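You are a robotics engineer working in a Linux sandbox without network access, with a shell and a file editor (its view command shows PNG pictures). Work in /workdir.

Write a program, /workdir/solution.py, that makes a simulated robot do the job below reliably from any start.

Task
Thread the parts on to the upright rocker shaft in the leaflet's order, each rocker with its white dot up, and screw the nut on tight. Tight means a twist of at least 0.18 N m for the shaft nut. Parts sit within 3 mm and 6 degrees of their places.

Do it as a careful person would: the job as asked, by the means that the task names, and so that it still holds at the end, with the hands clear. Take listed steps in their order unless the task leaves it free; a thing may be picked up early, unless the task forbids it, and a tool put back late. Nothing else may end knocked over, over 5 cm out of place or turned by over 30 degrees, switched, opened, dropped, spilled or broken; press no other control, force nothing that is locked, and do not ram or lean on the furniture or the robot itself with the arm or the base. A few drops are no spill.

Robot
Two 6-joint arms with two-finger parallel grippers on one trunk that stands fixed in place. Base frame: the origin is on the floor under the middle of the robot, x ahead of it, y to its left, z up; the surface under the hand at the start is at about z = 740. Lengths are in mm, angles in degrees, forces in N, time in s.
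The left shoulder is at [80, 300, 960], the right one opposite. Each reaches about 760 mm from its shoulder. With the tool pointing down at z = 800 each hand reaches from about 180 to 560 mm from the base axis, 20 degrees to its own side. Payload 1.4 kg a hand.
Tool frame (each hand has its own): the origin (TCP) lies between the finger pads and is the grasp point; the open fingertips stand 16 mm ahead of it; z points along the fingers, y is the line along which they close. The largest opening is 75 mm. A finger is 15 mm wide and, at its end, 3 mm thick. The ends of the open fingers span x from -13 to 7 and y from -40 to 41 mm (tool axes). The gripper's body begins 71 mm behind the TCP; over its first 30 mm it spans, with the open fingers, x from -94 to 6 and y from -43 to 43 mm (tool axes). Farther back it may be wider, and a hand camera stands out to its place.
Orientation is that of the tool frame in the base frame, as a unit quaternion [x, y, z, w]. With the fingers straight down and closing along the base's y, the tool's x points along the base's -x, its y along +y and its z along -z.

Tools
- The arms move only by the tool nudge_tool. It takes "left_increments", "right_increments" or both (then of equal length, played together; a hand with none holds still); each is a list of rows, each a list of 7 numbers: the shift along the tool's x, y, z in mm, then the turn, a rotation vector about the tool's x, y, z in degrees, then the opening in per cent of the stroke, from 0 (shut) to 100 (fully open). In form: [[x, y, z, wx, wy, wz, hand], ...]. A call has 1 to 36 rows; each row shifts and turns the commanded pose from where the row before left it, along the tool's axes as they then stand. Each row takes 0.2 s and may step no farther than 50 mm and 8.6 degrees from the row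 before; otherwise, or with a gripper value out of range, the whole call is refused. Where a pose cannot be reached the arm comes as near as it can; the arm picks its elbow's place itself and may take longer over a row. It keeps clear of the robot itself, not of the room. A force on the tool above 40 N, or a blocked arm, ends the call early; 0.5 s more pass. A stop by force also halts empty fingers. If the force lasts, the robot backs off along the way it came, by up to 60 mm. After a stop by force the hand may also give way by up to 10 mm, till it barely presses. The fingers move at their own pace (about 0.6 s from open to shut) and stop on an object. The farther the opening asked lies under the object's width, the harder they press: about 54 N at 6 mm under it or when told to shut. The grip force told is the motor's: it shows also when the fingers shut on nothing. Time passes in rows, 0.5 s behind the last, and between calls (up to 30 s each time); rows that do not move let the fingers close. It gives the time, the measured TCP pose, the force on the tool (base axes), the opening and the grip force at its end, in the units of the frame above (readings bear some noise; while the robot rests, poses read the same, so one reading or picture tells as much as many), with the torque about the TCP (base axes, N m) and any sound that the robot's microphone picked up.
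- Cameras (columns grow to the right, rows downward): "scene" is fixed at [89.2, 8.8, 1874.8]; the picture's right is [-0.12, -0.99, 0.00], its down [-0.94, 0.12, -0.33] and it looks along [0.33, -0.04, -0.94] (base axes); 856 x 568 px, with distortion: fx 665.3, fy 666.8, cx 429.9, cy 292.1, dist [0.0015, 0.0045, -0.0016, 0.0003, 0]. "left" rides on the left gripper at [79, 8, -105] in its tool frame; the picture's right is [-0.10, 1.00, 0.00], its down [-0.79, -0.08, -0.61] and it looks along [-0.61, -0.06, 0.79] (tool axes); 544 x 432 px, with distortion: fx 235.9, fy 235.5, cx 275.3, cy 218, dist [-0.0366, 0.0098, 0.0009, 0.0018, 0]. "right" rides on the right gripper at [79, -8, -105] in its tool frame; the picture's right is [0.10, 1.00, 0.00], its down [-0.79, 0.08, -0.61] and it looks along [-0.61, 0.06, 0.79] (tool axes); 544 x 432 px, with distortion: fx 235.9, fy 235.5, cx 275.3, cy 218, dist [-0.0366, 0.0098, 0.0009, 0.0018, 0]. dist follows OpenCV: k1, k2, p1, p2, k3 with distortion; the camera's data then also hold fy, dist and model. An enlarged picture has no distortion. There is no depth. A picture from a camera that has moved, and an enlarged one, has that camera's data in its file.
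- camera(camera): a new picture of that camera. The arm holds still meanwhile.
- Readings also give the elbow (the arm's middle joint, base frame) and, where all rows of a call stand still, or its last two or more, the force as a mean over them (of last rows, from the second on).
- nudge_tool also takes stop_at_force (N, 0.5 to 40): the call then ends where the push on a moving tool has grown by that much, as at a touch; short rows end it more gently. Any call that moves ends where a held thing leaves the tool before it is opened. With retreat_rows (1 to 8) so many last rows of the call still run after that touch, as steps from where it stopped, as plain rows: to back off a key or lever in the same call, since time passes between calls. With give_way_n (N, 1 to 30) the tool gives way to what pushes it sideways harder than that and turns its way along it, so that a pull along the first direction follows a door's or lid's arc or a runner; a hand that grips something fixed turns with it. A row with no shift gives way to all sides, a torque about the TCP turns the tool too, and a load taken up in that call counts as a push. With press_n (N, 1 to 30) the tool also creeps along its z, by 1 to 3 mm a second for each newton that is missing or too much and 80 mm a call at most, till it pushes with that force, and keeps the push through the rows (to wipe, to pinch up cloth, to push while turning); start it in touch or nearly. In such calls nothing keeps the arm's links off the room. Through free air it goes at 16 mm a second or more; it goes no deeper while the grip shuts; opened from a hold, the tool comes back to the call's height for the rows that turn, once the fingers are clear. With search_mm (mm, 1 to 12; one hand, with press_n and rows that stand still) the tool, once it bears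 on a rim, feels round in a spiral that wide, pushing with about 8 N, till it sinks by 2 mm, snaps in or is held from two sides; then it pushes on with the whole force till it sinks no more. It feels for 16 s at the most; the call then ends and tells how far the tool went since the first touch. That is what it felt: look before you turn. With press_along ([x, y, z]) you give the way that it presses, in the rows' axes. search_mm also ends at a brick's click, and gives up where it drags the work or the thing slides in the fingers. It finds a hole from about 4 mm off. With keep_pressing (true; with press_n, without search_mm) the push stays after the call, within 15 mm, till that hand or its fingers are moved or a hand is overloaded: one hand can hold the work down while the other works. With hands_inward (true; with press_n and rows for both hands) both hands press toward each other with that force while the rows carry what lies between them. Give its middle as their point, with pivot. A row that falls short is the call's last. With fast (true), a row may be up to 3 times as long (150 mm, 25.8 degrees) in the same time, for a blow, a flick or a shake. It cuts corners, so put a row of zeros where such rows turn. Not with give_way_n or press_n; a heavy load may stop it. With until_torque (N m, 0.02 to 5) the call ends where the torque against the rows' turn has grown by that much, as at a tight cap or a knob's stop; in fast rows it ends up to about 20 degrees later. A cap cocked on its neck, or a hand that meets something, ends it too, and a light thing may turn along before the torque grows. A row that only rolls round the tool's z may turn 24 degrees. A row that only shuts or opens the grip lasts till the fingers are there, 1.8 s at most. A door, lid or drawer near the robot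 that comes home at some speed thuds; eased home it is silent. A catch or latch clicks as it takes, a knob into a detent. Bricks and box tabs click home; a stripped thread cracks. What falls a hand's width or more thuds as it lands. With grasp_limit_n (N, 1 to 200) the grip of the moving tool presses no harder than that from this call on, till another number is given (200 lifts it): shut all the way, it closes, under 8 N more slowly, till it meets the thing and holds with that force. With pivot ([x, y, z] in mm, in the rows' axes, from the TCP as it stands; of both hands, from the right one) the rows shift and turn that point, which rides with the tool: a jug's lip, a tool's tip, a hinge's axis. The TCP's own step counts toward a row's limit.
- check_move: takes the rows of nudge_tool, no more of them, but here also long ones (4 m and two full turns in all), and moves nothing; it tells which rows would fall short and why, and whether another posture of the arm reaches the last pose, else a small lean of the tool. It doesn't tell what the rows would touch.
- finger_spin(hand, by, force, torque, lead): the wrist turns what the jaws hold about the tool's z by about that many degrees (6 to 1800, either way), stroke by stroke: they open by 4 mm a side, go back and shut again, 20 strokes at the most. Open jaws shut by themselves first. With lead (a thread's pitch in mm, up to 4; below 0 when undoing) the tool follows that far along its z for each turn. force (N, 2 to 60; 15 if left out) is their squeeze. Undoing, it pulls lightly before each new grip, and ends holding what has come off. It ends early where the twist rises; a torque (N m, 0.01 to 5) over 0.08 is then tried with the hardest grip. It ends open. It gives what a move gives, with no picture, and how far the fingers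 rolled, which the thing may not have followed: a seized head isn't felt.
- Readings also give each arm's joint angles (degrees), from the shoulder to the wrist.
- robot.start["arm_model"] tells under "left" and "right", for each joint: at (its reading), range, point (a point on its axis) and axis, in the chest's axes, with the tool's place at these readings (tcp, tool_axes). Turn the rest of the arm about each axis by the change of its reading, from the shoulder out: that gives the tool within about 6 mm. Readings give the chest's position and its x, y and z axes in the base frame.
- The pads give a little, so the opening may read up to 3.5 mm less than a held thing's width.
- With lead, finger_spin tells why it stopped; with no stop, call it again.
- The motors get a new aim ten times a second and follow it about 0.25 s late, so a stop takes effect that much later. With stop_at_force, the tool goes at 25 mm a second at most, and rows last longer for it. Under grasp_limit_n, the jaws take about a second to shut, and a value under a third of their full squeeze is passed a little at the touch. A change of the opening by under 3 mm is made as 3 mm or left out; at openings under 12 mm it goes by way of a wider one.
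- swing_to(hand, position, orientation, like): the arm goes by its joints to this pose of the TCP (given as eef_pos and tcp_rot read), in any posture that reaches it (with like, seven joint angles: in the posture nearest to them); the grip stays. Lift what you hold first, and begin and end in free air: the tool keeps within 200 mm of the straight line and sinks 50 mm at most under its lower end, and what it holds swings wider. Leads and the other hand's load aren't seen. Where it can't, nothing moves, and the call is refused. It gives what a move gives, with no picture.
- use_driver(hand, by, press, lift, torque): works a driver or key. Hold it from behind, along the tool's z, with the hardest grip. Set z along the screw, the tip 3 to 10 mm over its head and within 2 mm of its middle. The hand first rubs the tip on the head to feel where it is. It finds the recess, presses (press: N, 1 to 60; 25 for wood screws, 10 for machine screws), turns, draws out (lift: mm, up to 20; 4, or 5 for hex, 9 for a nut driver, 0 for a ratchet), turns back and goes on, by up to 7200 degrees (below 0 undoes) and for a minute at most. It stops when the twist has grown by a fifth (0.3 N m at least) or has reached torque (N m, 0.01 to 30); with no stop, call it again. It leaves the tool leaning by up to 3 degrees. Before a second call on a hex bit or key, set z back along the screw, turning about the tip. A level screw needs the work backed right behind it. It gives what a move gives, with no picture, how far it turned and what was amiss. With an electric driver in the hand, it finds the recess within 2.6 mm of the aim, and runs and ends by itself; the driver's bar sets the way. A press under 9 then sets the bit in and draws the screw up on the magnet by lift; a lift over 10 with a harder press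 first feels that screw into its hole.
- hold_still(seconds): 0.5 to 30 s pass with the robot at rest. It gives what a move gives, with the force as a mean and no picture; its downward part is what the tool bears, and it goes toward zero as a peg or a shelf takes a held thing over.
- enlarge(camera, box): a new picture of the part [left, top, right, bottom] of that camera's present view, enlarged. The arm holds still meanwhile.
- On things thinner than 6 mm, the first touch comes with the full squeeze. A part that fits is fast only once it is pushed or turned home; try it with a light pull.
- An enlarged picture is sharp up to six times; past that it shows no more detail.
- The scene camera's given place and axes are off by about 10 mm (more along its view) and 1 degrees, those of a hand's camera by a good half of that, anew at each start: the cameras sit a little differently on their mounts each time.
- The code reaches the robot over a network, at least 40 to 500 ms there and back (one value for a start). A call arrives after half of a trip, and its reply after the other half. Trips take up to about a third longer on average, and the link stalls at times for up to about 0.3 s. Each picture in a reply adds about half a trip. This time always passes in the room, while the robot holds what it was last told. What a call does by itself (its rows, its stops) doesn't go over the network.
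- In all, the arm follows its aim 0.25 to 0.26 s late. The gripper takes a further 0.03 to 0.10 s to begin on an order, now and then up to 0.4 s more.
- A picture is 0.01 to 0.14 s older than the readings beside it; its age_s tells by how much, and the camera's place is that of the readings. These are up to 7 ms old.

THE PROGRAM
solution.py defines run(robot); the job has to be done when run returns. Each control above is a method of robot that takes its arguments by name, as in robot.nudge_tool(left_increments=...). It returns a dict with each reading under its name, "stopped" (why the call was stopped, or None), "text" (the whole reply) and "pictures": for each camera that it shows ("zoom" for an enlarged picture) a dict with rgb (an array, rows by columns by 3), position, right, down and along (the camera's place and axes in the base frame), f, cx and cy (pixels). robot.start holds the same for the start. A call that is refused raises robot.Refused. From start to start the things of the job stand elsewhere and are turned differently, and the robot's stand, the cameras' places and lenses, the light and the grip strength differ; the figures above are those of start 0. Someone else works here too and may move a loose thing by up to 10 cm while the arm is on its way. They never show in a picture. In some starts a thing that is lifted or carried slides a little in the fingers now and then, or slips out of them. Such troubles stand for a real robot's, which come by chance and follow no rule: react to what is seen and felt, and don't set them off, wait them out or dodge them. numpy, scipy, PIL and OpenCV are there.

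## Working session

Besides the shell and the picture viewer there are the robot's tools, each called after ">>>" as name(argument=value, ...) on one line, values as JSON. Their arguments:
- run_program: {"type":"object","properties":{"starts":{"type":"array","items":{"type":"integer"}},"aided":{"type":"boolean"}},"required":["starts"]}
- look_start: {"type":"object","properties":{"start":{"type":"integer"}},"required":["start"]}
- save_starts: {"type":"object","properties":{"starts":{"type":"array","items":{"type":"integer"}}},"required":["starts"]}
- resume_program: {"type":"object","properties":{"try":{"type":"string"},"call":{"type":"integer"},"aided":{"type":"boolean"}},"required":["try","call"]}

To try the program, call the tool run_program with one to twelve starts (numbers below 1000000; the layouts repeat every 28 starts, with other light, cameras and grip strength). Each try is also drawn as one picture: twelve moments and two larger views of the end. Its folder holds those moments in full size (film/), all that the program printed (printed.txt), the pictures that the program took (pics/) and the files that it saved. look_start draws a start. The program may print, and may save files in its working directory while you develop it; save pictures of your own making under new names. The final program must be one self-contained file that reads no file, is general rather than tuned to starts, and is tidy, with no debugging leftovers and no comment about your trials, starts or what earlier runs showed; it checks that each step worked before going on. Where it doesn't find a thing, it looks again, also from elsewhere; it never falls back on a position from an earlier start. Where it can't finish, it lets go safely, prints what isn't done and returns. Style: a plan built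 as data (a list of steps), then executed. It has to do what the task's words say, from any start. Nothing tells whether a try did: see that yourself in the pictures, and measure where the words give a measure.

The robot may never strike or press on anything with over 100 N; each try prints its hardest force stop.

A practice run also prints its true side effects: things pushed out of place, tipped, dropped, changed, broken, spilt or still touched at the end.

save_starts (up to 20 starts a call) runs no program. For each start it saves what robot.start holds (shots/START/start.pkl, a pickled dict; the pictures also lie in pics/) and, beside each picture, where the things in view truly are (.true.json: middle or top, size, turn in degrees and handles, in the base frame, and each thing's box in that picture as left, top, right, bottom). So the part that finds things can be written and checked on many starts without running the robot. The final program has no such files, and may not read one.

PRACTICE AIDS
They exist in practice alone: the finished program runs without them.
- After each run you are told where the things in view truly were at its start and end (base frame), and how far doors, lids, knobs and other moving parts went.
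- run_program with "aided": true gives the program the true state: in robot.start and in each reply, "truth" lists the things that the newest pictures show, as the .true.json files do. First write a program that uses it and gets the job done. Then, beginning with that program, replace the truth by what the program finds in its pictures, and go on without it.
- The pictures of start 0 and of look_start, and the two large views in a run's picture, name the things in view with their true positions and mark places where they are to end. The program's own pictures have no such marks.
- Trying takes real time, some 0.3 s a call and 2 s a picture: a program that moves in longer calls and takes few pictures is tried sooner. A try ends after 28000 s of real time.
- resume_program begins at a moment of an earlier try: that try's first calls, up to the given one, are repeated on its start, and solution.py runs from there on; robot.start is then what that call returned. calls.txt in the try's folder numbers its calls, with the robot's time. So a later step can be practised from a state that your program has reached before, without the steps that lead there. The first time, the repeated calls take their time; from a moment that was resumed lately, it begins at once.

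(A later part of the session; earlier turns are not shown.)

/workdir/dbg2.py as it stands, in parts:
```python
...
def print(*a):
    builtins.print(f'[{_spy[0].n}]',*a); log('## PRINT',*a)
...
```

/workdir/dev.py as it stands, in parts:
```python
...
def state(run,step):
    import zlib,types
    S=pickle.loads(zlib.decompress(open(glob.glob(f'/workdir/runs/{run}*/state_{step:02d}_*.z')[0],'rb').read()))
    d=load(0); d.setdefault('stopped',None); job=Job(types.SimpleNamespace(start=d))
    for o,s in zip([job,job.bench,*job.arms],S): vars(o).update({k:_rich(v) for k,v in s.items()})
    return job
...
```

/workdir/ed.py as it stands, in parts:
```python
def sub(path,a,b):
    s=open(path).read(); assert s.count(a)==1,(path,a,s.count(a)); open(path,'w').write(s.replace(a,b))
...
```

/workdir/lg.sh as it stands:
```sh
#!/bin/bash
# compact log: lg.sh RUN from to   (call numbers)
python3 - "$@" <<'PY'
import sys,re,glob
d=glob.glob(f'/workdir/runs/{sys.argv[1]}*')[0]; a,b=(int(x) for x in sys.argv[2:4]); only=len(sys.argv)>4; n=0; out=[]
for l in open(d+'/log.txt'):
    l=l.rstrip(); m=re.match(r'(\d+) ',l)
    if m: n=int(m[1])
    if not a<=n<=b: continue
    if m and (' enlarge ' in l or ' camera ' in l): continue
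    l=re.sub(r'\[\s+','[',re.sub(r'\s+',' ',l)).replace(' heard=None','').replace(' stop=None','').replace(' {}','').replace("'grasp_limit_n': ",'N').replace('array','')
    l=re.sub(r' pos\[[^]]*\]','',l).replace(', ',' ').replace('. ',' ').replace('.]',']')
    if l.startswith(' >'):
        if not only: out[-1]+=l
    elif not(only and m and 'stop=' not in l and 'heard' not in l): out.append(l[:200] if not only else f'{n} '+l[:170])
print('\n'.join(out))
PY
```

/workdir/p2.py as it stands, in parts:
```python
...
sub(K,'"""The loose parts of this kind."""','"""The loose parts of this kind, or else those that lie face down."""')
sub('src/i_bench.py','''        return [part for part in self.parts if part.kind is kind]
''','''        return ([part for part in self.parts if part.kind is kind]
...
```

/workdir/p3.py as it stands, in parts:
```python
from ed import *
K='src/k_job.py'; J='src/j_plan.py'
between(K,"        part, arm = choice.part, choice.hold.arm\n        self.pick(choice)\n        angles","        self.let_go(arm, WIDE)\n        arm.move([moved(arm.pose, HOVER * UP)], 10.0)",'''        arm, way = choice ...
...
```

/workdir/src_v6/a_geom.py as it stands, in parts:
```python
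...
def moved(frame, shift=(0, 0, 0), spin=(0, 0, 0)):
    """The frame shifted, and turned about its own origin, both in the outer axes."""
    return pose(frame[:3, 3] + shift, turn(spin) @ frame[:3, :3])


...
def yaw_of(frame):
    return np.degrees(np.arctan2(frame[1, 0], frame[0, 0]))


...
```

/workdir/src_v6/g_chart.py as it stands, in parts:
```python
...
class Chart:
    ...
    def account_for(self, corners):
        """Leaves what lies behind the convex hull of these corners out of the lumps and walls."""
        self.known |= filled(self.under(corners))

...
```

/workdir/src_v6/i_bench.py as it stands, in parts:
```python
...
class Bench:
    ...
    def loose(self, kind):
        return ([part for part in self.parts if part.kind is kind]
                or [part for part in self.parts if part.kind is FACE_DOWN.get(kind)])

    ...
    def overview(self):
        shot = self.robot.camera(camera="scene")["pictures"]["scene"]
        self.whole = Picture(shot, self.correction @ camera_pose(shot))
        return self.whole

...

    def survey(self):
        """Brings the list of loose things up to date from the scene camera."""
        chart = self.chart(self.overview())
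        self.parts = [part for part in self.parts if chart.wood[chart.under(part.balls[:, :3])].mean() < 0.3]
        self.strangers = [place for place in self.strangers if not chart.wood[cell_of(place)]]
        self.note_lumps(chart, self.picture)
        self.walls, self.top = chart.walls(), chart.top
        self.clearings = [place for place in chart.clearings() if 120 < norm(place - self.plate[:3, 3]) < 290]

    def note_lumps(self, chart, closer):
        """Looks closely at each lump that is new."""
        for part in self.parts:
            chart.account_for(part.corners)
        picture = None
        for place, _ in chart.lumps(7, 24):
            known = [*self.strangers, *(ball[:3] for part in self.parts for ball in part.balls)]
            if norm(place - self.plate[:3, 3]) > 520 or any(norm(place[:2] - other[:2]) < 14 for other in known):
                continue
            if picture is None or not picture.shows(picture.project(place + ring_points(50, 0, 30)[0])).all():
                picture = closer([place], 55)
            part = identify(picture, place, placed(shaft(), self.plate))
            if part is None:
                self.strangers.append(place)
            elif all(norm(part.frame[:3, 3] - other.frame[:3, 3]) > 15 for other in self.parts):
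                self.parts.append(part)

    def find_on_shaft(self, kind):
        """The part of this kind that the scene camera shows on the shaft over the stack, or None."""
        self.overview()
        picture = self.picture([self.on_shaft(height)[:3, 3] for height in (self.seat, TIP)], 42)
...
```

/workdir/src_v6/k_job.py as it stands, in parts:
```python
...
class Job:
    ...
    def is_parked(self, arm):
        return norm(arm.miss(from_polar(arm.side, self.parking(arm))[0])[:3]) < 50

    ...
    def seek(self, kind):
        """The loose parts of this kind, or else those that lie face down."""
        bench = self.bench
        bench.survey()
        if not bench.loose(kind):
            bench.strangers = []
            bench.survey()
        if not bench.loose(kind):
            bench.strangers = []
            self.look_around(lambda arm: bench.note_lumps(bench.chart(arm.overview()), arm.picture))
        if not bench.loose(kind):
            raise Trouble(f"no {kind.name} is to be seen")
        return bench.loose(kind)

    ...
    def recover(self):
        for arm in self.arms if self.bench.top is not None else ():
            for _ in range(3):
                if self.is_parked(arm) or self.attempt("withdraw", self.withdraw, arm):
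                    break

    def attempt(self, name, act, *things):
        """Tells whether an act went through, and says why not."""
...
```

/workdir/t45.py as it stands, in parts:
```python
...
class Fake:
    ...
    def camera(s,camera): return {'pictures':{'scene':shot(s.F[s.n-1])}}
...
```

```bash
cd /workdir && grep -E "lump|choice|NOW|IS UP|PRINT|STEP" runs/044*/log.txt | cut -c1-220 | head -40; cat src/g_chart.py src/e_room.py; ls runs/044*/pics | head -30
```

```text
## STEP 20 thread on a blue inlet rocker at call 413
## lump [ 526. -536.] None
## lump [ 516. -458.] None
## lump [ 330. -462.] None
## lump [ 578. -386.] None
## lump [446. 124.] ('blue inlet rocker DOWN', array([426., 109.]), -143, 0)
## PRINT thread on a blue inlet rocker: no hand can take a blue inlet rocker from where it lies
## PRINT thread on a blue inlet rocker: no hand can take a blue inlet rocker from where it lies
## lump [ 420. -468.] None
## PRINT thread on a blue inlet rocker: no hand can take a blue inlet rocker from where it lies
## PRINT thread on a blue inlet rocker: no hand can take a blue inlet rocker from where it lies
## PRINT thread on a blue inlet rocker: no hand can take a blue inlet rocker from where it lies
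## PRINT thread on a blue inlet rocker: no hand can take a blue inlet rocker from where it lies
## PRINT thread on a blue inlet rocker: no hand can take a blue inlet rocker from where it lies
## PRINT thread on a blue inlet rocker: no hand can take a blue inlet rocker from where it lies
## PRINT Not done thread on a blue inlet rocker
## PRINT cpu 66


# ---------------------------------------------------------------- the bench from above

CELL = 2.0
CELLS = np.stack(np.broadcast_arrays(*np.mgrid[60:960:CELL, -900:560:CELL], TABLE + 8), -1)


def cell_of(points):
    cells = np.round((np.asarray(points)[..., :2] - CELLS[0, 0, :2]) / CELL).astype(int)
    return tuple(np.moveaxis(np.clip(cells, 0, np.array(CELLS.shape[:2]) - 1), -1, 0))


def tones(rgb):
    """Redness, yellowness and brightness, on scales where wood varies by less than one."""
    red, green, blue = np.moveaxis(np.log(rgb.astype(np.float32) + 10), -1, 0)
    return np.stack([(red - green) / 0.095, (green - blue) / 0.13, (red + green + blue) / 1.5], -1)


def largest(mask):
    labels, _ = ndimage.label(mask)
    return labels == np.bincount(labels[mask], minlength=2).argmax()


def depth(mask):
    return ndimage.distance_transform_edt(mask) * CELL


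def filled(cells):
    """A mask of the convex hull of some cells."""
    hull = cv2.convexHull(np.stack(cells[::-1], -1).astype(np.int32))
    return cv2.fillConvexPoly(np.zeros(CELLS.shape[:2], np.uint8), hull, 1) > 0


def thinned(points, gap):
    kept = []
    while len(points):
        kept.append(points[0])
        points = points[norm(points - points[0]) > gap]
    return np.array(kept).reshape(-1, 3)


class Chart:
    """Where a picture shows bare wood, and where something lies on it."""

    def __init__(self, picture):
        pixels = picture.project(CELLS)
        self.seen = picture.shows(pixels)
        colour = tones(sample(cv2.GaussianBlur(picture.rgb, (0, 0), 0.5), pixels))
        middle = self.seen & (norm((CELLS[..., :2] - [450, -150]) / [200, 350]) < 1)
        warm = colour[middle & (colour[..., 1] > np.percentile(colour[middle][:, 1], 50))]
        wood = largest(self.seen & (norm((colour - np.median(warm, 0)) * [1, 1, 0.7]) < 1.3))
        for _ in range(3):
            weight = cv2.GaussianBlur(wood.astype(np.float32), (0, 0), 10)
            usual = cv2.GaussianBlur(colour * wood[..., None], (0, 0), 10) / (weight[..., None] + 1e-6)
            wood = self.seen & (weight > 0.02) & (norm(colour - usual) < 1)
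            wood &= largest(ndimage.binary_dilation(wood, iterations=5))
        labels, _ = ndimage.label(ndimage.binary_opening(wood, iterations=2))
        self.wood = (labels > 0) & (np.bincount(labels.ravel())[labels] * CELL ** 2 > 450)
        self.top = depth(filled(np.nonzero(self.wood)))     # how far each cell is from the edge
        self.known = np.zeros_like(self.wood)
        self.eye = picture.frame[:3, 3]

    def under(self, points):
        """The cells that these points hide."""
        sight = points - self.eye
        return cell_of(self.eye + sight * (CELLS[0, 0, 2] - self.eye[2]) / np.minimum(sight[..., 2:], -1))

    def account_for(self, corners):
        """Leaves what lies behind the convex hull of these corners out of the lumps and walls."""
        self.known |= filled(self.under(corners))

    def lumps(self, least, most):
        """(place, half width) of the things on the wood whose half width lies in this range; lines don't count."""
        girths = cv2.GaussianBlur(depth(~(self.wood | self.known)), (0, 0), 1)
        peaks = (girths == ndimage.maximum_filter(girths, 11)) & self.seen & (girths >= least) & (girths <= most)
        found = []
        for place, girth in sorted(zip(CELLS[peaks] - 8 * UP, girths[peaks]), key=lambda lump: -lump[1]):
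            ring = girths[cell_of(place + ring_points(16 + girth, 0, (16 + girth) * np.pi / 18.1)[0])]
            if np.minimum(ring[:18], ring[18:]).max() < girth - 1.8 and all(norm(place - p) > 15 for p, _ in found):
                found.append((place, girth))
        return found

    def walls(self):
        """Places along the borders of the large things that stand on the bench."""
        inward = depth(depth(~(self.wood | self.known)) < 24)
        return thinned(CELLS[(self.top > 25) & (inward > 13) & (inward < 16)], 20) - 8 * UP

    def clearings(self):
        """Places with bare wood all round, the widest first."""
        width = depth(self.wood)
        wide = width > 46
        return thinned(CELLS[wide][np.argsort(-width[wide])], 55) - 8 * UP


# ---------------------------------------------------------------- keeping clear

TABLE, LINK_RADIUS, WRIST_MOTOR = 740.0, 48.0, 60.0
FINGER_EDGE = np.array([[5.6, 25.7, -56], [5.2, 7.6, -11.7], [5.2, 2.6, 16], [4.5, 0.1, 15.5], [-5.7, 0, 15.6],
                        [-18.6, 0.1, 1.3], [-48.6, 2.1, -32.1]])


def box(low, high):
    return Block(list(itertools.product(*zip(low, high))), drawn=False)


@functools.lru_cache(None)
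def fingers(opening):
    tip = [(5.2, 0, 16), (5.2, 2.6, 16), (-5.7, 0, 16), (-5.7, 2.6, 16)]
    waist = [(x, y, -11.7) for x in (5.2, -30.5) for y in (0, 7.6)]
    root = [(x, y, -58) for x in (5.6, -90) for y in (0, 25.7)]
    return [Block((np.array(corners) + [0, opening / 2, 0]) * [1, sign, 1], drawn=False)
            for sign in (1, -1) for corners in (tip + waist, waist + root)]


PALM = box((-94, -43, -101), (6, 43, -58))
CAMERA, LENS = box((6, -22, -120), (93, 22, -90)), np.array([79.0, 0.0, -105.0])
HAND_BODY = [PALM, CAMERA, box((-78, -34, -200), (-10, 34, -100))]
TRUNK = box((-300, -460, 0), (172, 460, 885))


def gap_to(block, points):
    return (points @ block.planes[:, :3].T + block.planes[:, 3]).max(-1)


def body_gap(side, poses):
    """For each pose of a hand its gap to the trunk, and that of its camera to its own shoulder and upper arm."""
    corners = np.vstack([hull.corners for hull in (CAMERA, PALM, *fingers(48))])
    corners = np.einsum("nij,mj->nmi", poses[:, :3, :3], corners) + poses[:, None, :3, 3]
    shoulder, elbow = np.split(posture(side, poses)[1][:, 1:3], 2, 1)
    upper_arm = shoulder + np.linspace(0, 1, 9)[:, None] * (elbow - shoulder)
    lens = poses[:, :3, 3] + poses[:, :3, :3] @ LENS
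    return np.minimum(gap_to(TRUNK, corners).min(1), norm(upper_arm - lens[:, None]).min(1) - 95)


class Room:
    """What the hands keep clear of: the bench top, balls (x, y, z, radius) and blocks."""

    def __init__(self, balls, blocks, top):
        self.balls, self.blocks, self.top = np.vstack(balls), blocks, top
        self.tree = cKDTree(self.balls[:, :3])

    def inland(self, poses):
        """How far from the edge of the bench these poses are."""
        return self.top[cell_of(poses[..., :3, 3])]

    def gap(self, balls):
        return (norm(balls[:, None, :3] - self.balls[:, :3]) - balls[:, 3:] - self.balls[:, 3]).min()

    def clearance(self, side, poses, opening, load=()):
        """For each pose of the hand the least gap between the arm, with its load, and the room."""
        _, joints, axes = posture(side, poses)
        elbow, knuckle, wrist = np.split(joints[:, 2:5], 3, 1)
        motor = wrist + WRIST_MOTOR * axes[:, 4:5]
        forearm = elbow + np.linspace(0, 1, 7)[:, None] * (knuckle - elbow)
        links = np.concatenate([forearm, wrist, motor, (knuckle + motor) / 2], 1)
        distance, nearest = self.tree.query(links)
        gaps = [(distance - self.balls[nearest, 3]).min(1) - LINK_RADIUS]
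        gaps += [gap_to(block, links).min(1) - LINK_RADIUS for block in self.blocks]
        middles = poses[:, :3, 3] - 75 * poses[:, :3, 2]
        pairs = cKDTree(middles).sparse_distance_matrix(self.tree, 165, output_type="ndarray")
        which, balls = pairs["i"], self.balls[pairs["j"]]
        local = np.einsum("ni,nij->nj", balls[:, :3] - poses[which, :3, 3], poses[which, :3, :3])
        for hulls, allowance in ((fingers(round(opening)), 14), (HAND_BODY + list(load), 0)):
            for hull in hulls:
                corners = np.einsum("nij,mj->nmi", poses[:, :3, :3], hull.corners) + poses[:, None, :3, 3]
                gaps += [gap_to(block, corners).min(1) for block in self.blocks]
                gaps.append(corners[..., 2].min(1) - TABLE + allowance)
                np.minimum.at(gaps[0], which, gap_to(hull, local) - balls[:, 3])
        return np.min(gaps, 0)


def to_polar(side, frame):
    """A pose as distance, bearing and height from the arm's foot, and heading, lean and roll from that bearing."""
    x, y, z = frame[:3, 3] - foot_of(side)
    bearing = np.degrees(np.arctan2(y, x))
    heading, pitch, roll = Rotation.from_matrix(frame[:3, :3] * [-1, 1, -1]).as_euler("ZYX", degrees=True)
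    return np.array([np.hypot(x, y), bearing, z, wrap(heading - bearing), -pitch, roll])


def from_polar(side, values):
    distance, bearing, z, heading, lean, roll = np.atleast_2d(values).T
    result = np.tile(np.eye(4), (len(z), 1, 1))
    result[:, :3, 3] = foot_of(side) + np.c_[distance * np.cos(np.radians(bearing)),
                                             distance * np.sin(np.radians(bearing)), z]
    axes = Rotation.from_euler("ZYX", np.c_[heading + bearing, -lean, roll], degrees=True).as_matrix()
    result[:, :3, :3] = axes * [-1, 1, -1]
    return result


def sweep(stops, pitch):
    """Polar stops along a way through these, so close that no part of the hand goes much over pitch mm."""
    values = [np.array(stops[:1])]
    for a, b in zip(stops, stops[1:]):
        length = norm((b - a) * [1, np.radians(max(a[0], b[0])), 1, 3.5, 3.5, 3.5])
        values.append(np.linspace(a, b, int(length / pitch) + 2)[1:])
    return np.vstack(values)


def find_way(ends, free, rng):
    """Polar stops from one end to the other along which all is free, or None. Ways grow from both until they meet."""

    def extend(ways, aim):
        way = ways[norm(([way[-1] for way in ways] - aim) * [1, 7, 1, 2, 2, 2]).argmin()]
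        stops = sweep([way[-1], aim], 10.0)
        clear = np.r_[free(stops), False].argmin()
        if clear > 3 or clear == len(stops):
            ways.append(way + [aim if clear == len(stops) else stops[clear * 2 // 3]])
        return clear == len(stops)

    outward, homeward = [[ends[0]]], [[ends[1]]]
    for ours, theirs in [(outward, homeward), (homeward, outward)] * 100:
        if extend(theirs, ours[-1][-1]):
            return outward[-1] + homeward[-1][-2::-1]
        scatter = rng.normal([-0.4, 0, 0.8, 0, 0, 0], 1, (30, 6)) * [90, 14, 80, 25, 12, 0]
        aims = theirs[rng.integers(len(theirs))][-1] + scatter * rng.uniform(0.3, 1.2)
        extend(theirs, aims[free(aims).argmax()])
    return None


def shortened(way, free, rng):
    for _ in range(30 if len(way) > 2 else 0):
        first, last = np.sort(rng.choice(len(way) - 1, 2, replace=False))
        link = [way[leg] + share * (way[leg + 1] - way[leg]) for leg, share in zip((first, last), rng.random(2))]
        if last - first > 1 and free(sweep([way[first], way[last]], 10.0)).all():
            way = way[:first + 1] + way[last:]
        elif free(sweep(link, 10.0)).all():
            way = way[:first + 1] + link + way[last + 1:]
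    return way
466_zoom.json
466_zoom.png
467_scene.json
467_scene.png
468_scene.json
468_scene.png
469_scene.json
469_scene.png
470_zoom.json
470_zoom.png
471_zoom.json
471_zoom.png
472_zoom.json
472_zoom.png
473_zoom.json
473_zoom.png
474_zoom.json
474_zoom.png
475_scene.json
475_scene.png
476_zoom.json
476_zoom.png
477_scene.json
477_scene.png
478_scene.json
478_scene.png
479_zoom.json
479_zoom.png
480_scene.json
480_scene.png
```

```bash
cd /workdir && cat dev.py | head -80; python3 - <<'E'
from dev import *
j=state('037_start205',20)
b=j.bench if hasattr(j,'bench') else j
for p in b.parts: print(p.kind.name,p.frame[:3,3].round(),round(yaw_of(p.frame)))
print(b.strangers)
E
```

```text
import glob,pickle,json,sys,time
for f in sorted(glob.glob('/workdir/src/[a-y]_*.py')): exec(compile(open(f).read(),f,'exec'))
np.set_printoptions(precision=2,suppress=True,linewidth=200)
def draw(pic,solids,T,k=2,screens=(),gamma=.6,crop=True,im=None,col=(0,255,0),pitch=1.0):
    P,_=outline(solids,carry(inverse(T),pic.frame[:3,3]),pitch,[(s,inverse(T)@f) for s,f in screens]); uv=pic.project(carry(T,P))
    if im is None:
        im=(255*(pic.rgb[:,:,::-1]/255.)**gamma).astype(np.uint8); im=cv2.resize(im,None,fx=k,fy=k,interpolation=cv2.INTER_CUBIC)
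    for u,v in uv[pic.shows(uv)]: cv2.circle(im,(int(round((u+.5)*k-.5)),int(round((v+.5)*k-.5))),1 if k>1 else 0,col,-1)
    if crop and pic.shows(uv).any():
        uv=uv[pic.shows(uv)]; a=np.maximum(uv.min(0)-12,0)*k; b=(uv.max(0)+12)*k; im=im[int(a[1]):int(b[1]),int(a[0]):int(b[0])]
    return im
def sheet(ims,out='/workdir/view/a.png',W=1700):
    rows=[[]]
    for im in ims:
        if sum(i.shape[1] for i in rows[-1])+im.shape[1]>W and rows[-1]: rows.append([])
        rows[-1].append(im[:,:W])
    o=[]
    for r in rows:
        H=max(i.shape[0] for i in r); x=np.hstack([np.pad(i,((0,H-i.shape[0]),(0,0),(0,0))) for i in r]); o.append(np.pad(x,((0,0),(0,W-x.shape[1]),(0,0))))
    cv2.imwrite(out,np.vstack(o))
def load(s): return pickle.load(open(f'/workdir/shots/{s}/start.pkl','rb'))
def truth(s,c='scene'): return json.load(open(f'/workdir/shots/{s}/pics/000_{c}.true.json'))['things']
SH={'exhaust rocker':(rocker(36),(3.5,0)),'inlet rocker':(rocker(32),(1.5,0)),'shaft pedestal':(pedestal(),(0,-9)),'end collar':(collar(),(0,0)),'shaft nut':(nut(),(0,0)),'spacer spring':(spring(),(0,0))}
def tpose(t): return level([*t['centre'][:2],740],t['yaw'])@pose(-np.r_[SH[t['name']][1],0])
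def tplate(s):
    if s%28==23: return level([340,-370,740],-135)
    c=[t['centre'] for t in truth(s%28) if t['name']=='new spacer'][0]; return level([c[0]+60,c[1]+370,740],-90)
def shot(path):
    d=json.load(open(path.replace('.png','.json'))); d['rgb']=cv2.imread(path)[:,:,::-1]; return d
def scatter(x,y,c=None,title='',size=(480,300),yr=None):
    x,y=np.array(x,float),np.array(y,float); W,H=size; im=np.full((H,W,3),255,np.uint8); x0,x1=x.min(),x.max()+1e-9; y0,y1=yr or (y.min(),y.max()+1e-9)
    X=lambda v:int(40+(v-x0)/(x1-x0)*(W-50)); Y=lambda v:int(H-20-(v-y0)/(y1-y0)*(H-40))
    for v in np.linspace(y0,y1,7): cv2.line(im,(40,Y(v)),(W,Y(v)),(220,220,220)); cv2.putText(im,f'{v:.1f}',(0,Y(v)+4),0,.38,(0,0,0))
    for v in np.linspace(x0,x1,5): cv2.putText(im,f'{v:.1f}',(X(v)-22,H-4),0,.38,(0,0,0))
    for i in range(len(x)):
        t=0 if c is None else float(np.clip(c[i],-1,1)); cv2.circle(im,(X(x[i]),Y(y[i])),2,(int(128-127*t),int(150*(1-abs(t))),int(128+127*t)),-1)
    cv2.putText(im,title,(50,14),0,.5,(0,0,0)); return im
def _rich(x):
    if isinstance(x,tuple) and x and isinstance(x[0],str) and x[0]=='Part': return Part([k for k in KINDS if k.name==x[1]][0],x[2])
    if isinstance(x,list): return [_rich(y) for y in x]
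    return x
def state(run,step):
    import zlib,types
    S=pickle.loads(zlib.decompress(open(glob.glob(f'/workdir/runs/{run}*/state_{step:02d}_*.z')[0],'rb').read()))
    d=load(0); d.setdefault('stopped',None); job=Job(types.SimpleNamespace(start=d))
    for o,s in zip([job,job.bench,*job.arms],S): vars(o).update({k:_rich(v) for k,v in s.items()})
    return job
def pic_files(run):
    import re
    d=glob.glob(f'/workdir/runs/{run}*')[0]
    calls=[int(l.split()[0]) for l in open(d+'/log.txt') if re.match(r'\d+ (camera|enlarge) ',l)]
    fs=sorted(glob.glob(d+'/pics/*.png'),key=lambda f:int(f.split('/')[-1].split('_')[0]))
    return dict(zip(calls[::-1],fs[::-1]))
def scene_pic(run,call,b):
    p=Picture(shot(pic_files(run)[call])); p.frame=b.correction@p.frame; return p
red exhaust rocker [ 610. -332.  740.] -175
pedestal [405.  95. 740.] 125
nut [ 483. -130.  740.] -4
collar [324.  22. 740.] -2
pedestal [405. 124. 740.] 173
[array([ 526., -536.,  740.]), array([ 516., -458.,  740.]), array([ 330., -462.,  740.]), array([ 578., -386.,  740.]), array([446., 122., 740.]), array([ 216., -386.,  740.]), array([ 230., -384.,  740.])]
```

```bash
cd /workdir && python3 - <<'E'
from ed import sub
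sub('src/i_bench.py','''    def survey(self):
        """Brings the list of loose things up to date from the scene camera."""
        chart = self.chart(self.overview())
''','''    def survey(self, afresh=False):
        """Brings the list of loose things up to date from the scene camera, or makes it anew."""
        chart = self.chart(self.overview())
        if afresh:
            self.parts, self.strangers = [], []
''')
sub('src/i_bench.py','''        """Looks closely at each lump that is new."""
        for part in self.parts:
            chart.account_for(part.corners)
        picture = None
''','''        """Looks closely at each lump that is new, and then at what is left over, since parts may touch."""
        for part in self.parts:
            chart.account_for(part.corners)
        picture, count = None, len(self.parts)
''')
sub('src/i_bench.py','''                self.parts.append(part)

''','''                self.parts.append(part)
        if len(self.parts) > count:
            self.note_lumps(chart, closer)

''')
sub('src/k_job.py','''        if not bench.loose(kind):
            bench.strangers = []
            bench.survey()
''','''        if not bench.loose(kind):
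            bench.survey(afresh=True)
''')
sub('src/k_job.py','''        for arm in self.arms if self.bench.top is not None else ():
            for _ in range(3):
                if self.is_parked(arm) or self.attempt("withdraw", self.withdraw, arm):
                    break
''','''        """Gets the hands out of the way and looks at the bench anew, for things may have moved."""
        if self.bench.top is None:
            return
        for arm in self.arms:
            for _ in range(3):
                if self.is_parked(arm) or self.attempt("withdraw", self.withdraw, arm):
                    break
        self.bench.survey(afresh=True)
''')
E
./resume.sh 037_start205 20
```

```text
resume 037_start205 call 412
```

>>> resume_program(try="037_start205", call=412, aided=true)

```text
start 205: the program ran to its end; ended at 2057 s after 491 calls; force stops 0; side effects: none; picture: runs/045_start205/film.png
truly, at the start (base frame, mm): inlet rocker middle [436.0, -27.0, 747.0], turned -11.0 degrees; shaft pedestal middle [424.0, 88.0, 749.0], turned 128.0 degrees; exhaust rocker middle [302.0, -415.0, 747.0], turned -175.0 degrees; spacer spring middle [413.0, -231.0, 750.0], turned -126.0 degrees; inlet rocker middle [328.0, 109.0, 747.0], turned -30.0 degrees; shaft pedestal middle [530.0, -5.0, 749.0], turned -129.0 degrees; exhaust rocker middle [625.0, -350.0, 747.0], turned -175.0 degrees; spacer spring middle [275.0, -120.0, 750.0], turned 34.0 degrees; inlet rocker middle [433.0, -298.0, 747.0], turned 54.0 degrees; shaft pedestal middle [531.0, 105.0, 749.0], turned -73.0 degrees; exhaust rocker middle [260.0, -257.0, 747.0], turned -58.0 degrees; end collar middle [336.0, 9.0, 744.0], turned 131.0 degrees; shaft nut middle [498.0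, -144.0, 747.0], turned 81.0 degrees; new nozzle middle [435.0, -480.0, 767.0], turned 90.0 degrees; new spacer middle [345.0, -480.0, 746.0], turned 90.0 degrees; rusty spacer middle [535.0, -480.0, 746.0], turned 90.0 degrees
truly, at the end (base frame, mm): inlet rocker middle [406.0, -112.0, 909.0], turned -86.0 degrees; shaft pedestal middle [354.0, 31.0, 763.0], turned 141.0 degrees; exhaust rocker middle [406.0, -114.0, 875.0], turned -86.0 degrees; spacer spring middle [405.0, -110.0, 826.0], turned -153.0 degrees; inlet rocker middle [406.0, -113.0, 843.0], turned -88.0 degrees; shaft pedestal middle [396.0, -110.0, 859.0], turned -90.0 degrees; exhaust rocker middle [625.0, -350.0, 747.0], turned -175.0 degrees; spacer spring middle [405.0, -110.0, 892.0], turned -54.0 degrees; inlet rocker middle [406.0, -112.0, 777.0], turned -89.0 degrees; shaft pedestal middle [396.0, -110.0, 793.0], turned -90.0 degrees; exhaust rocker middle [406.0, -114.0, 809.0], turned -89.0 degrees; end collar middle [336.0, 9.0, 744.0], turned 131.0 degrees; shaft nut middle [498.0, -144.0, 747.0], turned 81.0 degrees; new spacer middle [345.0, -480.0, 746.0], turned 90.0 degrees; right spares cupboard door middle [479.0, 538.0, 920.0], turned to 0.0 degrees (shut 0.0, open 105.0); new nozzle middle [435.0, -480.0, 767.0], turned 90.0 degrees
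truly, parts that move: right spares cupboard door turns from 0 (shut) to 105 (open) degrees: 0 at the start, 0 to 0 on the way, 0 at the end
[517] thread on a pedestal: the left hand was stopped: stopped in row 6 (left hand): the held thing left the tool; the commanded pose is now the measured one
[570] thread on a pedestal: no hand can take a pedestal from where it lies
[623] thread on a pedestal: the pedestal is not where it lay
[679] thread on a pedestal: no hand can take a pedestal from where it lies
[731] thread on a pedestal: no hand can take a pedestal from where it lies
[783] thread on a pedestal: no hand can take a pedestal from where it lies
[838] thread on a pedestal: no hand can take a pedestal from where it lies
[891] thread on a pedestal: no hand can take a pedestal from where it lies
[903] Not done thread on a pedestal
[903] cpu 574
```

```bash
cd /workdir && grep -E "lump|choice|NOW|IS UP|PRINT|STEP|stack" runs/045*/log.txt | cut -c1-200 | awk 'NR<70' | grep -v None; ./lg.sh 045 500 522 | cut -c1-230
```

```text
## STEP 20 thread on a blue inlet rocker at call 413
## lump [422. 110.] ('pedestal', array([405., 123.]), 173, 0)
## lump [ 614. -334.] ('red exhaust rocker', array([ 610., -332.]), -175, 0)
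## lump [ 484. -130.] ('nut', array([ 483., -130.]), -3, 0)
## lump [324.  24.] ('collar', array([324.,  22.]), -2, 0)
## lump [406.  94.] ('pedestal', array([405., 123.]), 173, 0)
## lump [446. 124.] ('blue inlet rocker DOWN', array([426., 109.]), -143, 0)
## choice slide blue inlet rocker [426. 109.] -143 right (210, 30, 0) m0.4 (array([465.,  86.]), -143) cpu4.8
## lump [458.  88.] ('blue inlet rocker DOWN', array([457.,  88.]), -138, 0)
## choice lay blue inlet rocker [457.  88.] -138 left (180, 30, 0) m1.5 (array([ 274., -158.]), 90) cpu4.3
## lump [ 276. -160.] ('blue inlet rocker DOWN', array([ 274., -157.]), 90, 0)
## choice flip blue inlet rocker [ 274. -157.] 90 right (0, -30, 0) m5.4 (15.0, 0.0, 0.0, 0.0, 0.0) cpu0.0
## lump [ 274. -198.] ('blue inlet rocker', array([ 274., -197.]), -101, 0)
## choice take blue inlet rocker [ 274. -197.] -101 right (180, 30, 0) m18.4 (14.3, 72.3, 92.7, 60.0, 0.0) cpu0.4
## stack blue inlet rocker [0.7 3.9] truth [('inl', 777.0, -89.0, 0), ('sha', 793.0, -90.0, 0), ('exh', 809.0, -89.0, 0), ('spa', 826.0, -153.0, 0), ('inl', 843.0, -88.0, 0), ('sha', 859.0, -90.0, 0),
## STEP 21 set the blue inlet rocker in its place at call 504
## STEP 22 thread on a pedestal at call 504
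## choice take pedestal [405. 123.] 173 left (82, 40, 8) m15.9 (14.5, -20.0, -5.0, 40.0, 0.0) cpu0.3
## PRINT thread on a pedestal: the left hand was stopped: stopped in row 6 (left hand): the held thing left the tool; the commanded pose is now the measured one
## lump [ 614. -334.] ('red exhaust rocker', array([ 610., -332.]), -175, 0)
## lump [ 484. -130.] ('nut', array([ 483., -130.]), -4, 0)
## lump [342.  38.] ('collar', array([324.,  22.]), 1, 0)
## lump [350.  34.] ('collar', array([324.,  22.]), -3, 0)
## lump [336.  52.] ('collar', array([324.,  22.]), 1, 0)
## lump [350.  34.] ('collar', array([324.,  22.]), -2, 0)
## lump [336.  52.] ('collar', array([324.,  22.]), 0, 0)
## lump [ 614. -334.] ('red exhaust rocker', array([ 610., -332.]), -175, 0)
## lump [342.  38.] ('collar', array([324.,  22.]), 1, 0)
## lump [ 484. -130.] ('nut', array([ 483., -130.]), -3, 0)
## lump [350.  34.] ('collar', array([324.,  22.]), -3, 0)
## lump [336.  52.] ('collar', array([324.,  22.]), 0, 0)
## lump [350.  36.] ('pedestal', array([322.,  28.]), 97, 0)
## lump [358.  68.] ('pedestal', array([343.,  50.]), -38, 0)
## lump [362.  78.] ('pedestal', array([344.,  50.]), -39, 0)
## PRINT thread on a pedestal: no hand can take a pedestal from where it lies
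## lump [ 614. -334.] ('red exhaust rocker', array([ 610., -332.]), -175, 0)
## lump [342.  38.] ('collar', array([324.,  22.]), 1, 0)
## lump [ 484. -130.] ('nut', array([ 483., -130.]), -4, 0)
500 t1113.9 right rows1 g52 o39.4 gf0.2 F[-1.2 0.4 1.1] T[-0.01 0.05 -0.02]
501 t1116.2 right rows7 g52 o39.4 gf0.1 F[-3.0 1.7 -1.3] T[-0.05 0.0 -0.01] > leave_seat miss [-0.8 -1 -1.3 0.1 0.3 0 ] free 14
502 t1122.6 right rows28 g52 o39.4 gf0.2 F[0.0 2.8 -2.3] T[-0.04 -0.03 0.02] > park miss [1.8 -1.4 -0.1 0.3 0.5 0.1] free 16
# best d018 find_on_shaft q0.76 [391.7 -96.1 901.8] yaw -86.7 tilt 0.4
## stack blue inlet rocker [0.7 3.9] truth [('inl' 777.0 -89.0 0) ('sha' 793.0 -90.0 0) ('exh' 809.0 -89.0 0) ('spa' 826.0 -153.0 0) ('inl' 843.0 -88.0 0) ('sha' 859.0 -90.0 0) ('exh' 875.0 -86.0 0) (
## STEP 21 set the blue inlet rocker in its place at call 504
## STEP 22 thread on a pedestal at call 504
## choice take pedestal [405 123] 173 left (82 40 8) m15.9 (14.5 -20.0 -5.0 40.0 0.0) cpu0.3
506 t1126.0 left rows1 g64 {N200} o48.0 gf0.0 F[0.4 -0.4 -2.0] T[0.05 0.01 -0.03]
507 t1134.3 left rows36 g64 o48.0 gf0.1 F[8.4 -2.1 -0.1] T[0.15 0.06 0.04]
508 t1135.9 left rows4 g64 o48.0 gf0.0 F[2.6 -1.3 0.8] T[0.05 0.07 0.06] > come_down miss [-1.7 0.5 -0.7 0.4 0.4 0 ] free 18
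# fit d019 come_down q0.88 d [-0.5 1.3 -0.1 -0 0.2 -0.3]
510 t1138.7 left rows6 g64 o48.0 gf0.1 F[2.8 -0.8 -0.1] T[0.04 0.06 0.04] > come_down miss [-0.5 0 1.2 0.1 0.2 -0.1] free 25
# fit d020 come_down q0.83 d [0.2 -0.6 0.7 -0.1 0.1 -0 ]
512 t1140.8 left rows3 g64 o48.0 gf0.0 F[-0.4 0.9 0.8] T[0.01 0.04 0.02] > come_down miss [1.4 -0.1 1.4 0.1 -0.1 0.3] free 25
513 t1142.2 left rows3 g64 o48.0 gf0.0 F[5.2 0.1 -1.9] T[-0.04 0.11 -0.03] > come_down miss [-1.4 1.7 0.5 0.2 0.4 -0 ] free 25
514 t1143.4 left rows2 g64 o48.0 gf0.1 F[0.0 0.3 -1.3] T[-0.04 0.0 0.0] > come_down miss [1 -0.5 -0.9 -0.1 -0.2 0 ] free 25
515 t1144.7 left rows1 g0 {N200} o25.7 gf57.9 F[2.6 -0.8 -0.2] T[-0.05 0.01 -0.02]
516 t1146.7 left rows6 g0 o25.4 gf58.6 F[0.4 -0.4 -2.3] T[-0.09 0.04 -0.03] > pick miss [1.2 -0.6 1.6 -0.1 -0.2 0 ] free 25
517 t1149.2 left rows23 g0 o0.0 gf43.4 F[0.4 1.1 0.2] T[-0.01 0.01 -0.04] stop=stopped in row 6 (left hand): the held thing left the tool; the commanded pose is now the measured one > mount miss [-5.3 -153.6 133.8 -0.1 -0.9 61.5] 
## PRINT thread on a pedestal: the left hand was stopped: stopped in row 6 (left hand): the held thing left the tool; the commanded pose is now the measured one
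518 t1150.2 left rows1 g0 o0.0 gf43.2 F[0.0 -0.8 -0.4] T[0.02 -0.01 0.01]
519 t1157.3 left rows30 g0 o0.0 gf43.4 F[1.1 -0.7 -2.6] T[0.05 -0.03 -0.01] > park miss [0.6 0.5 -0.9 -0 -0.1 0.1] free 15
## lump [614 -334] ('red exhaust rocker' ([610 -332]) -175 0)
## lump [484 -130] ('nut' ([483 -130]) -4 0)
```

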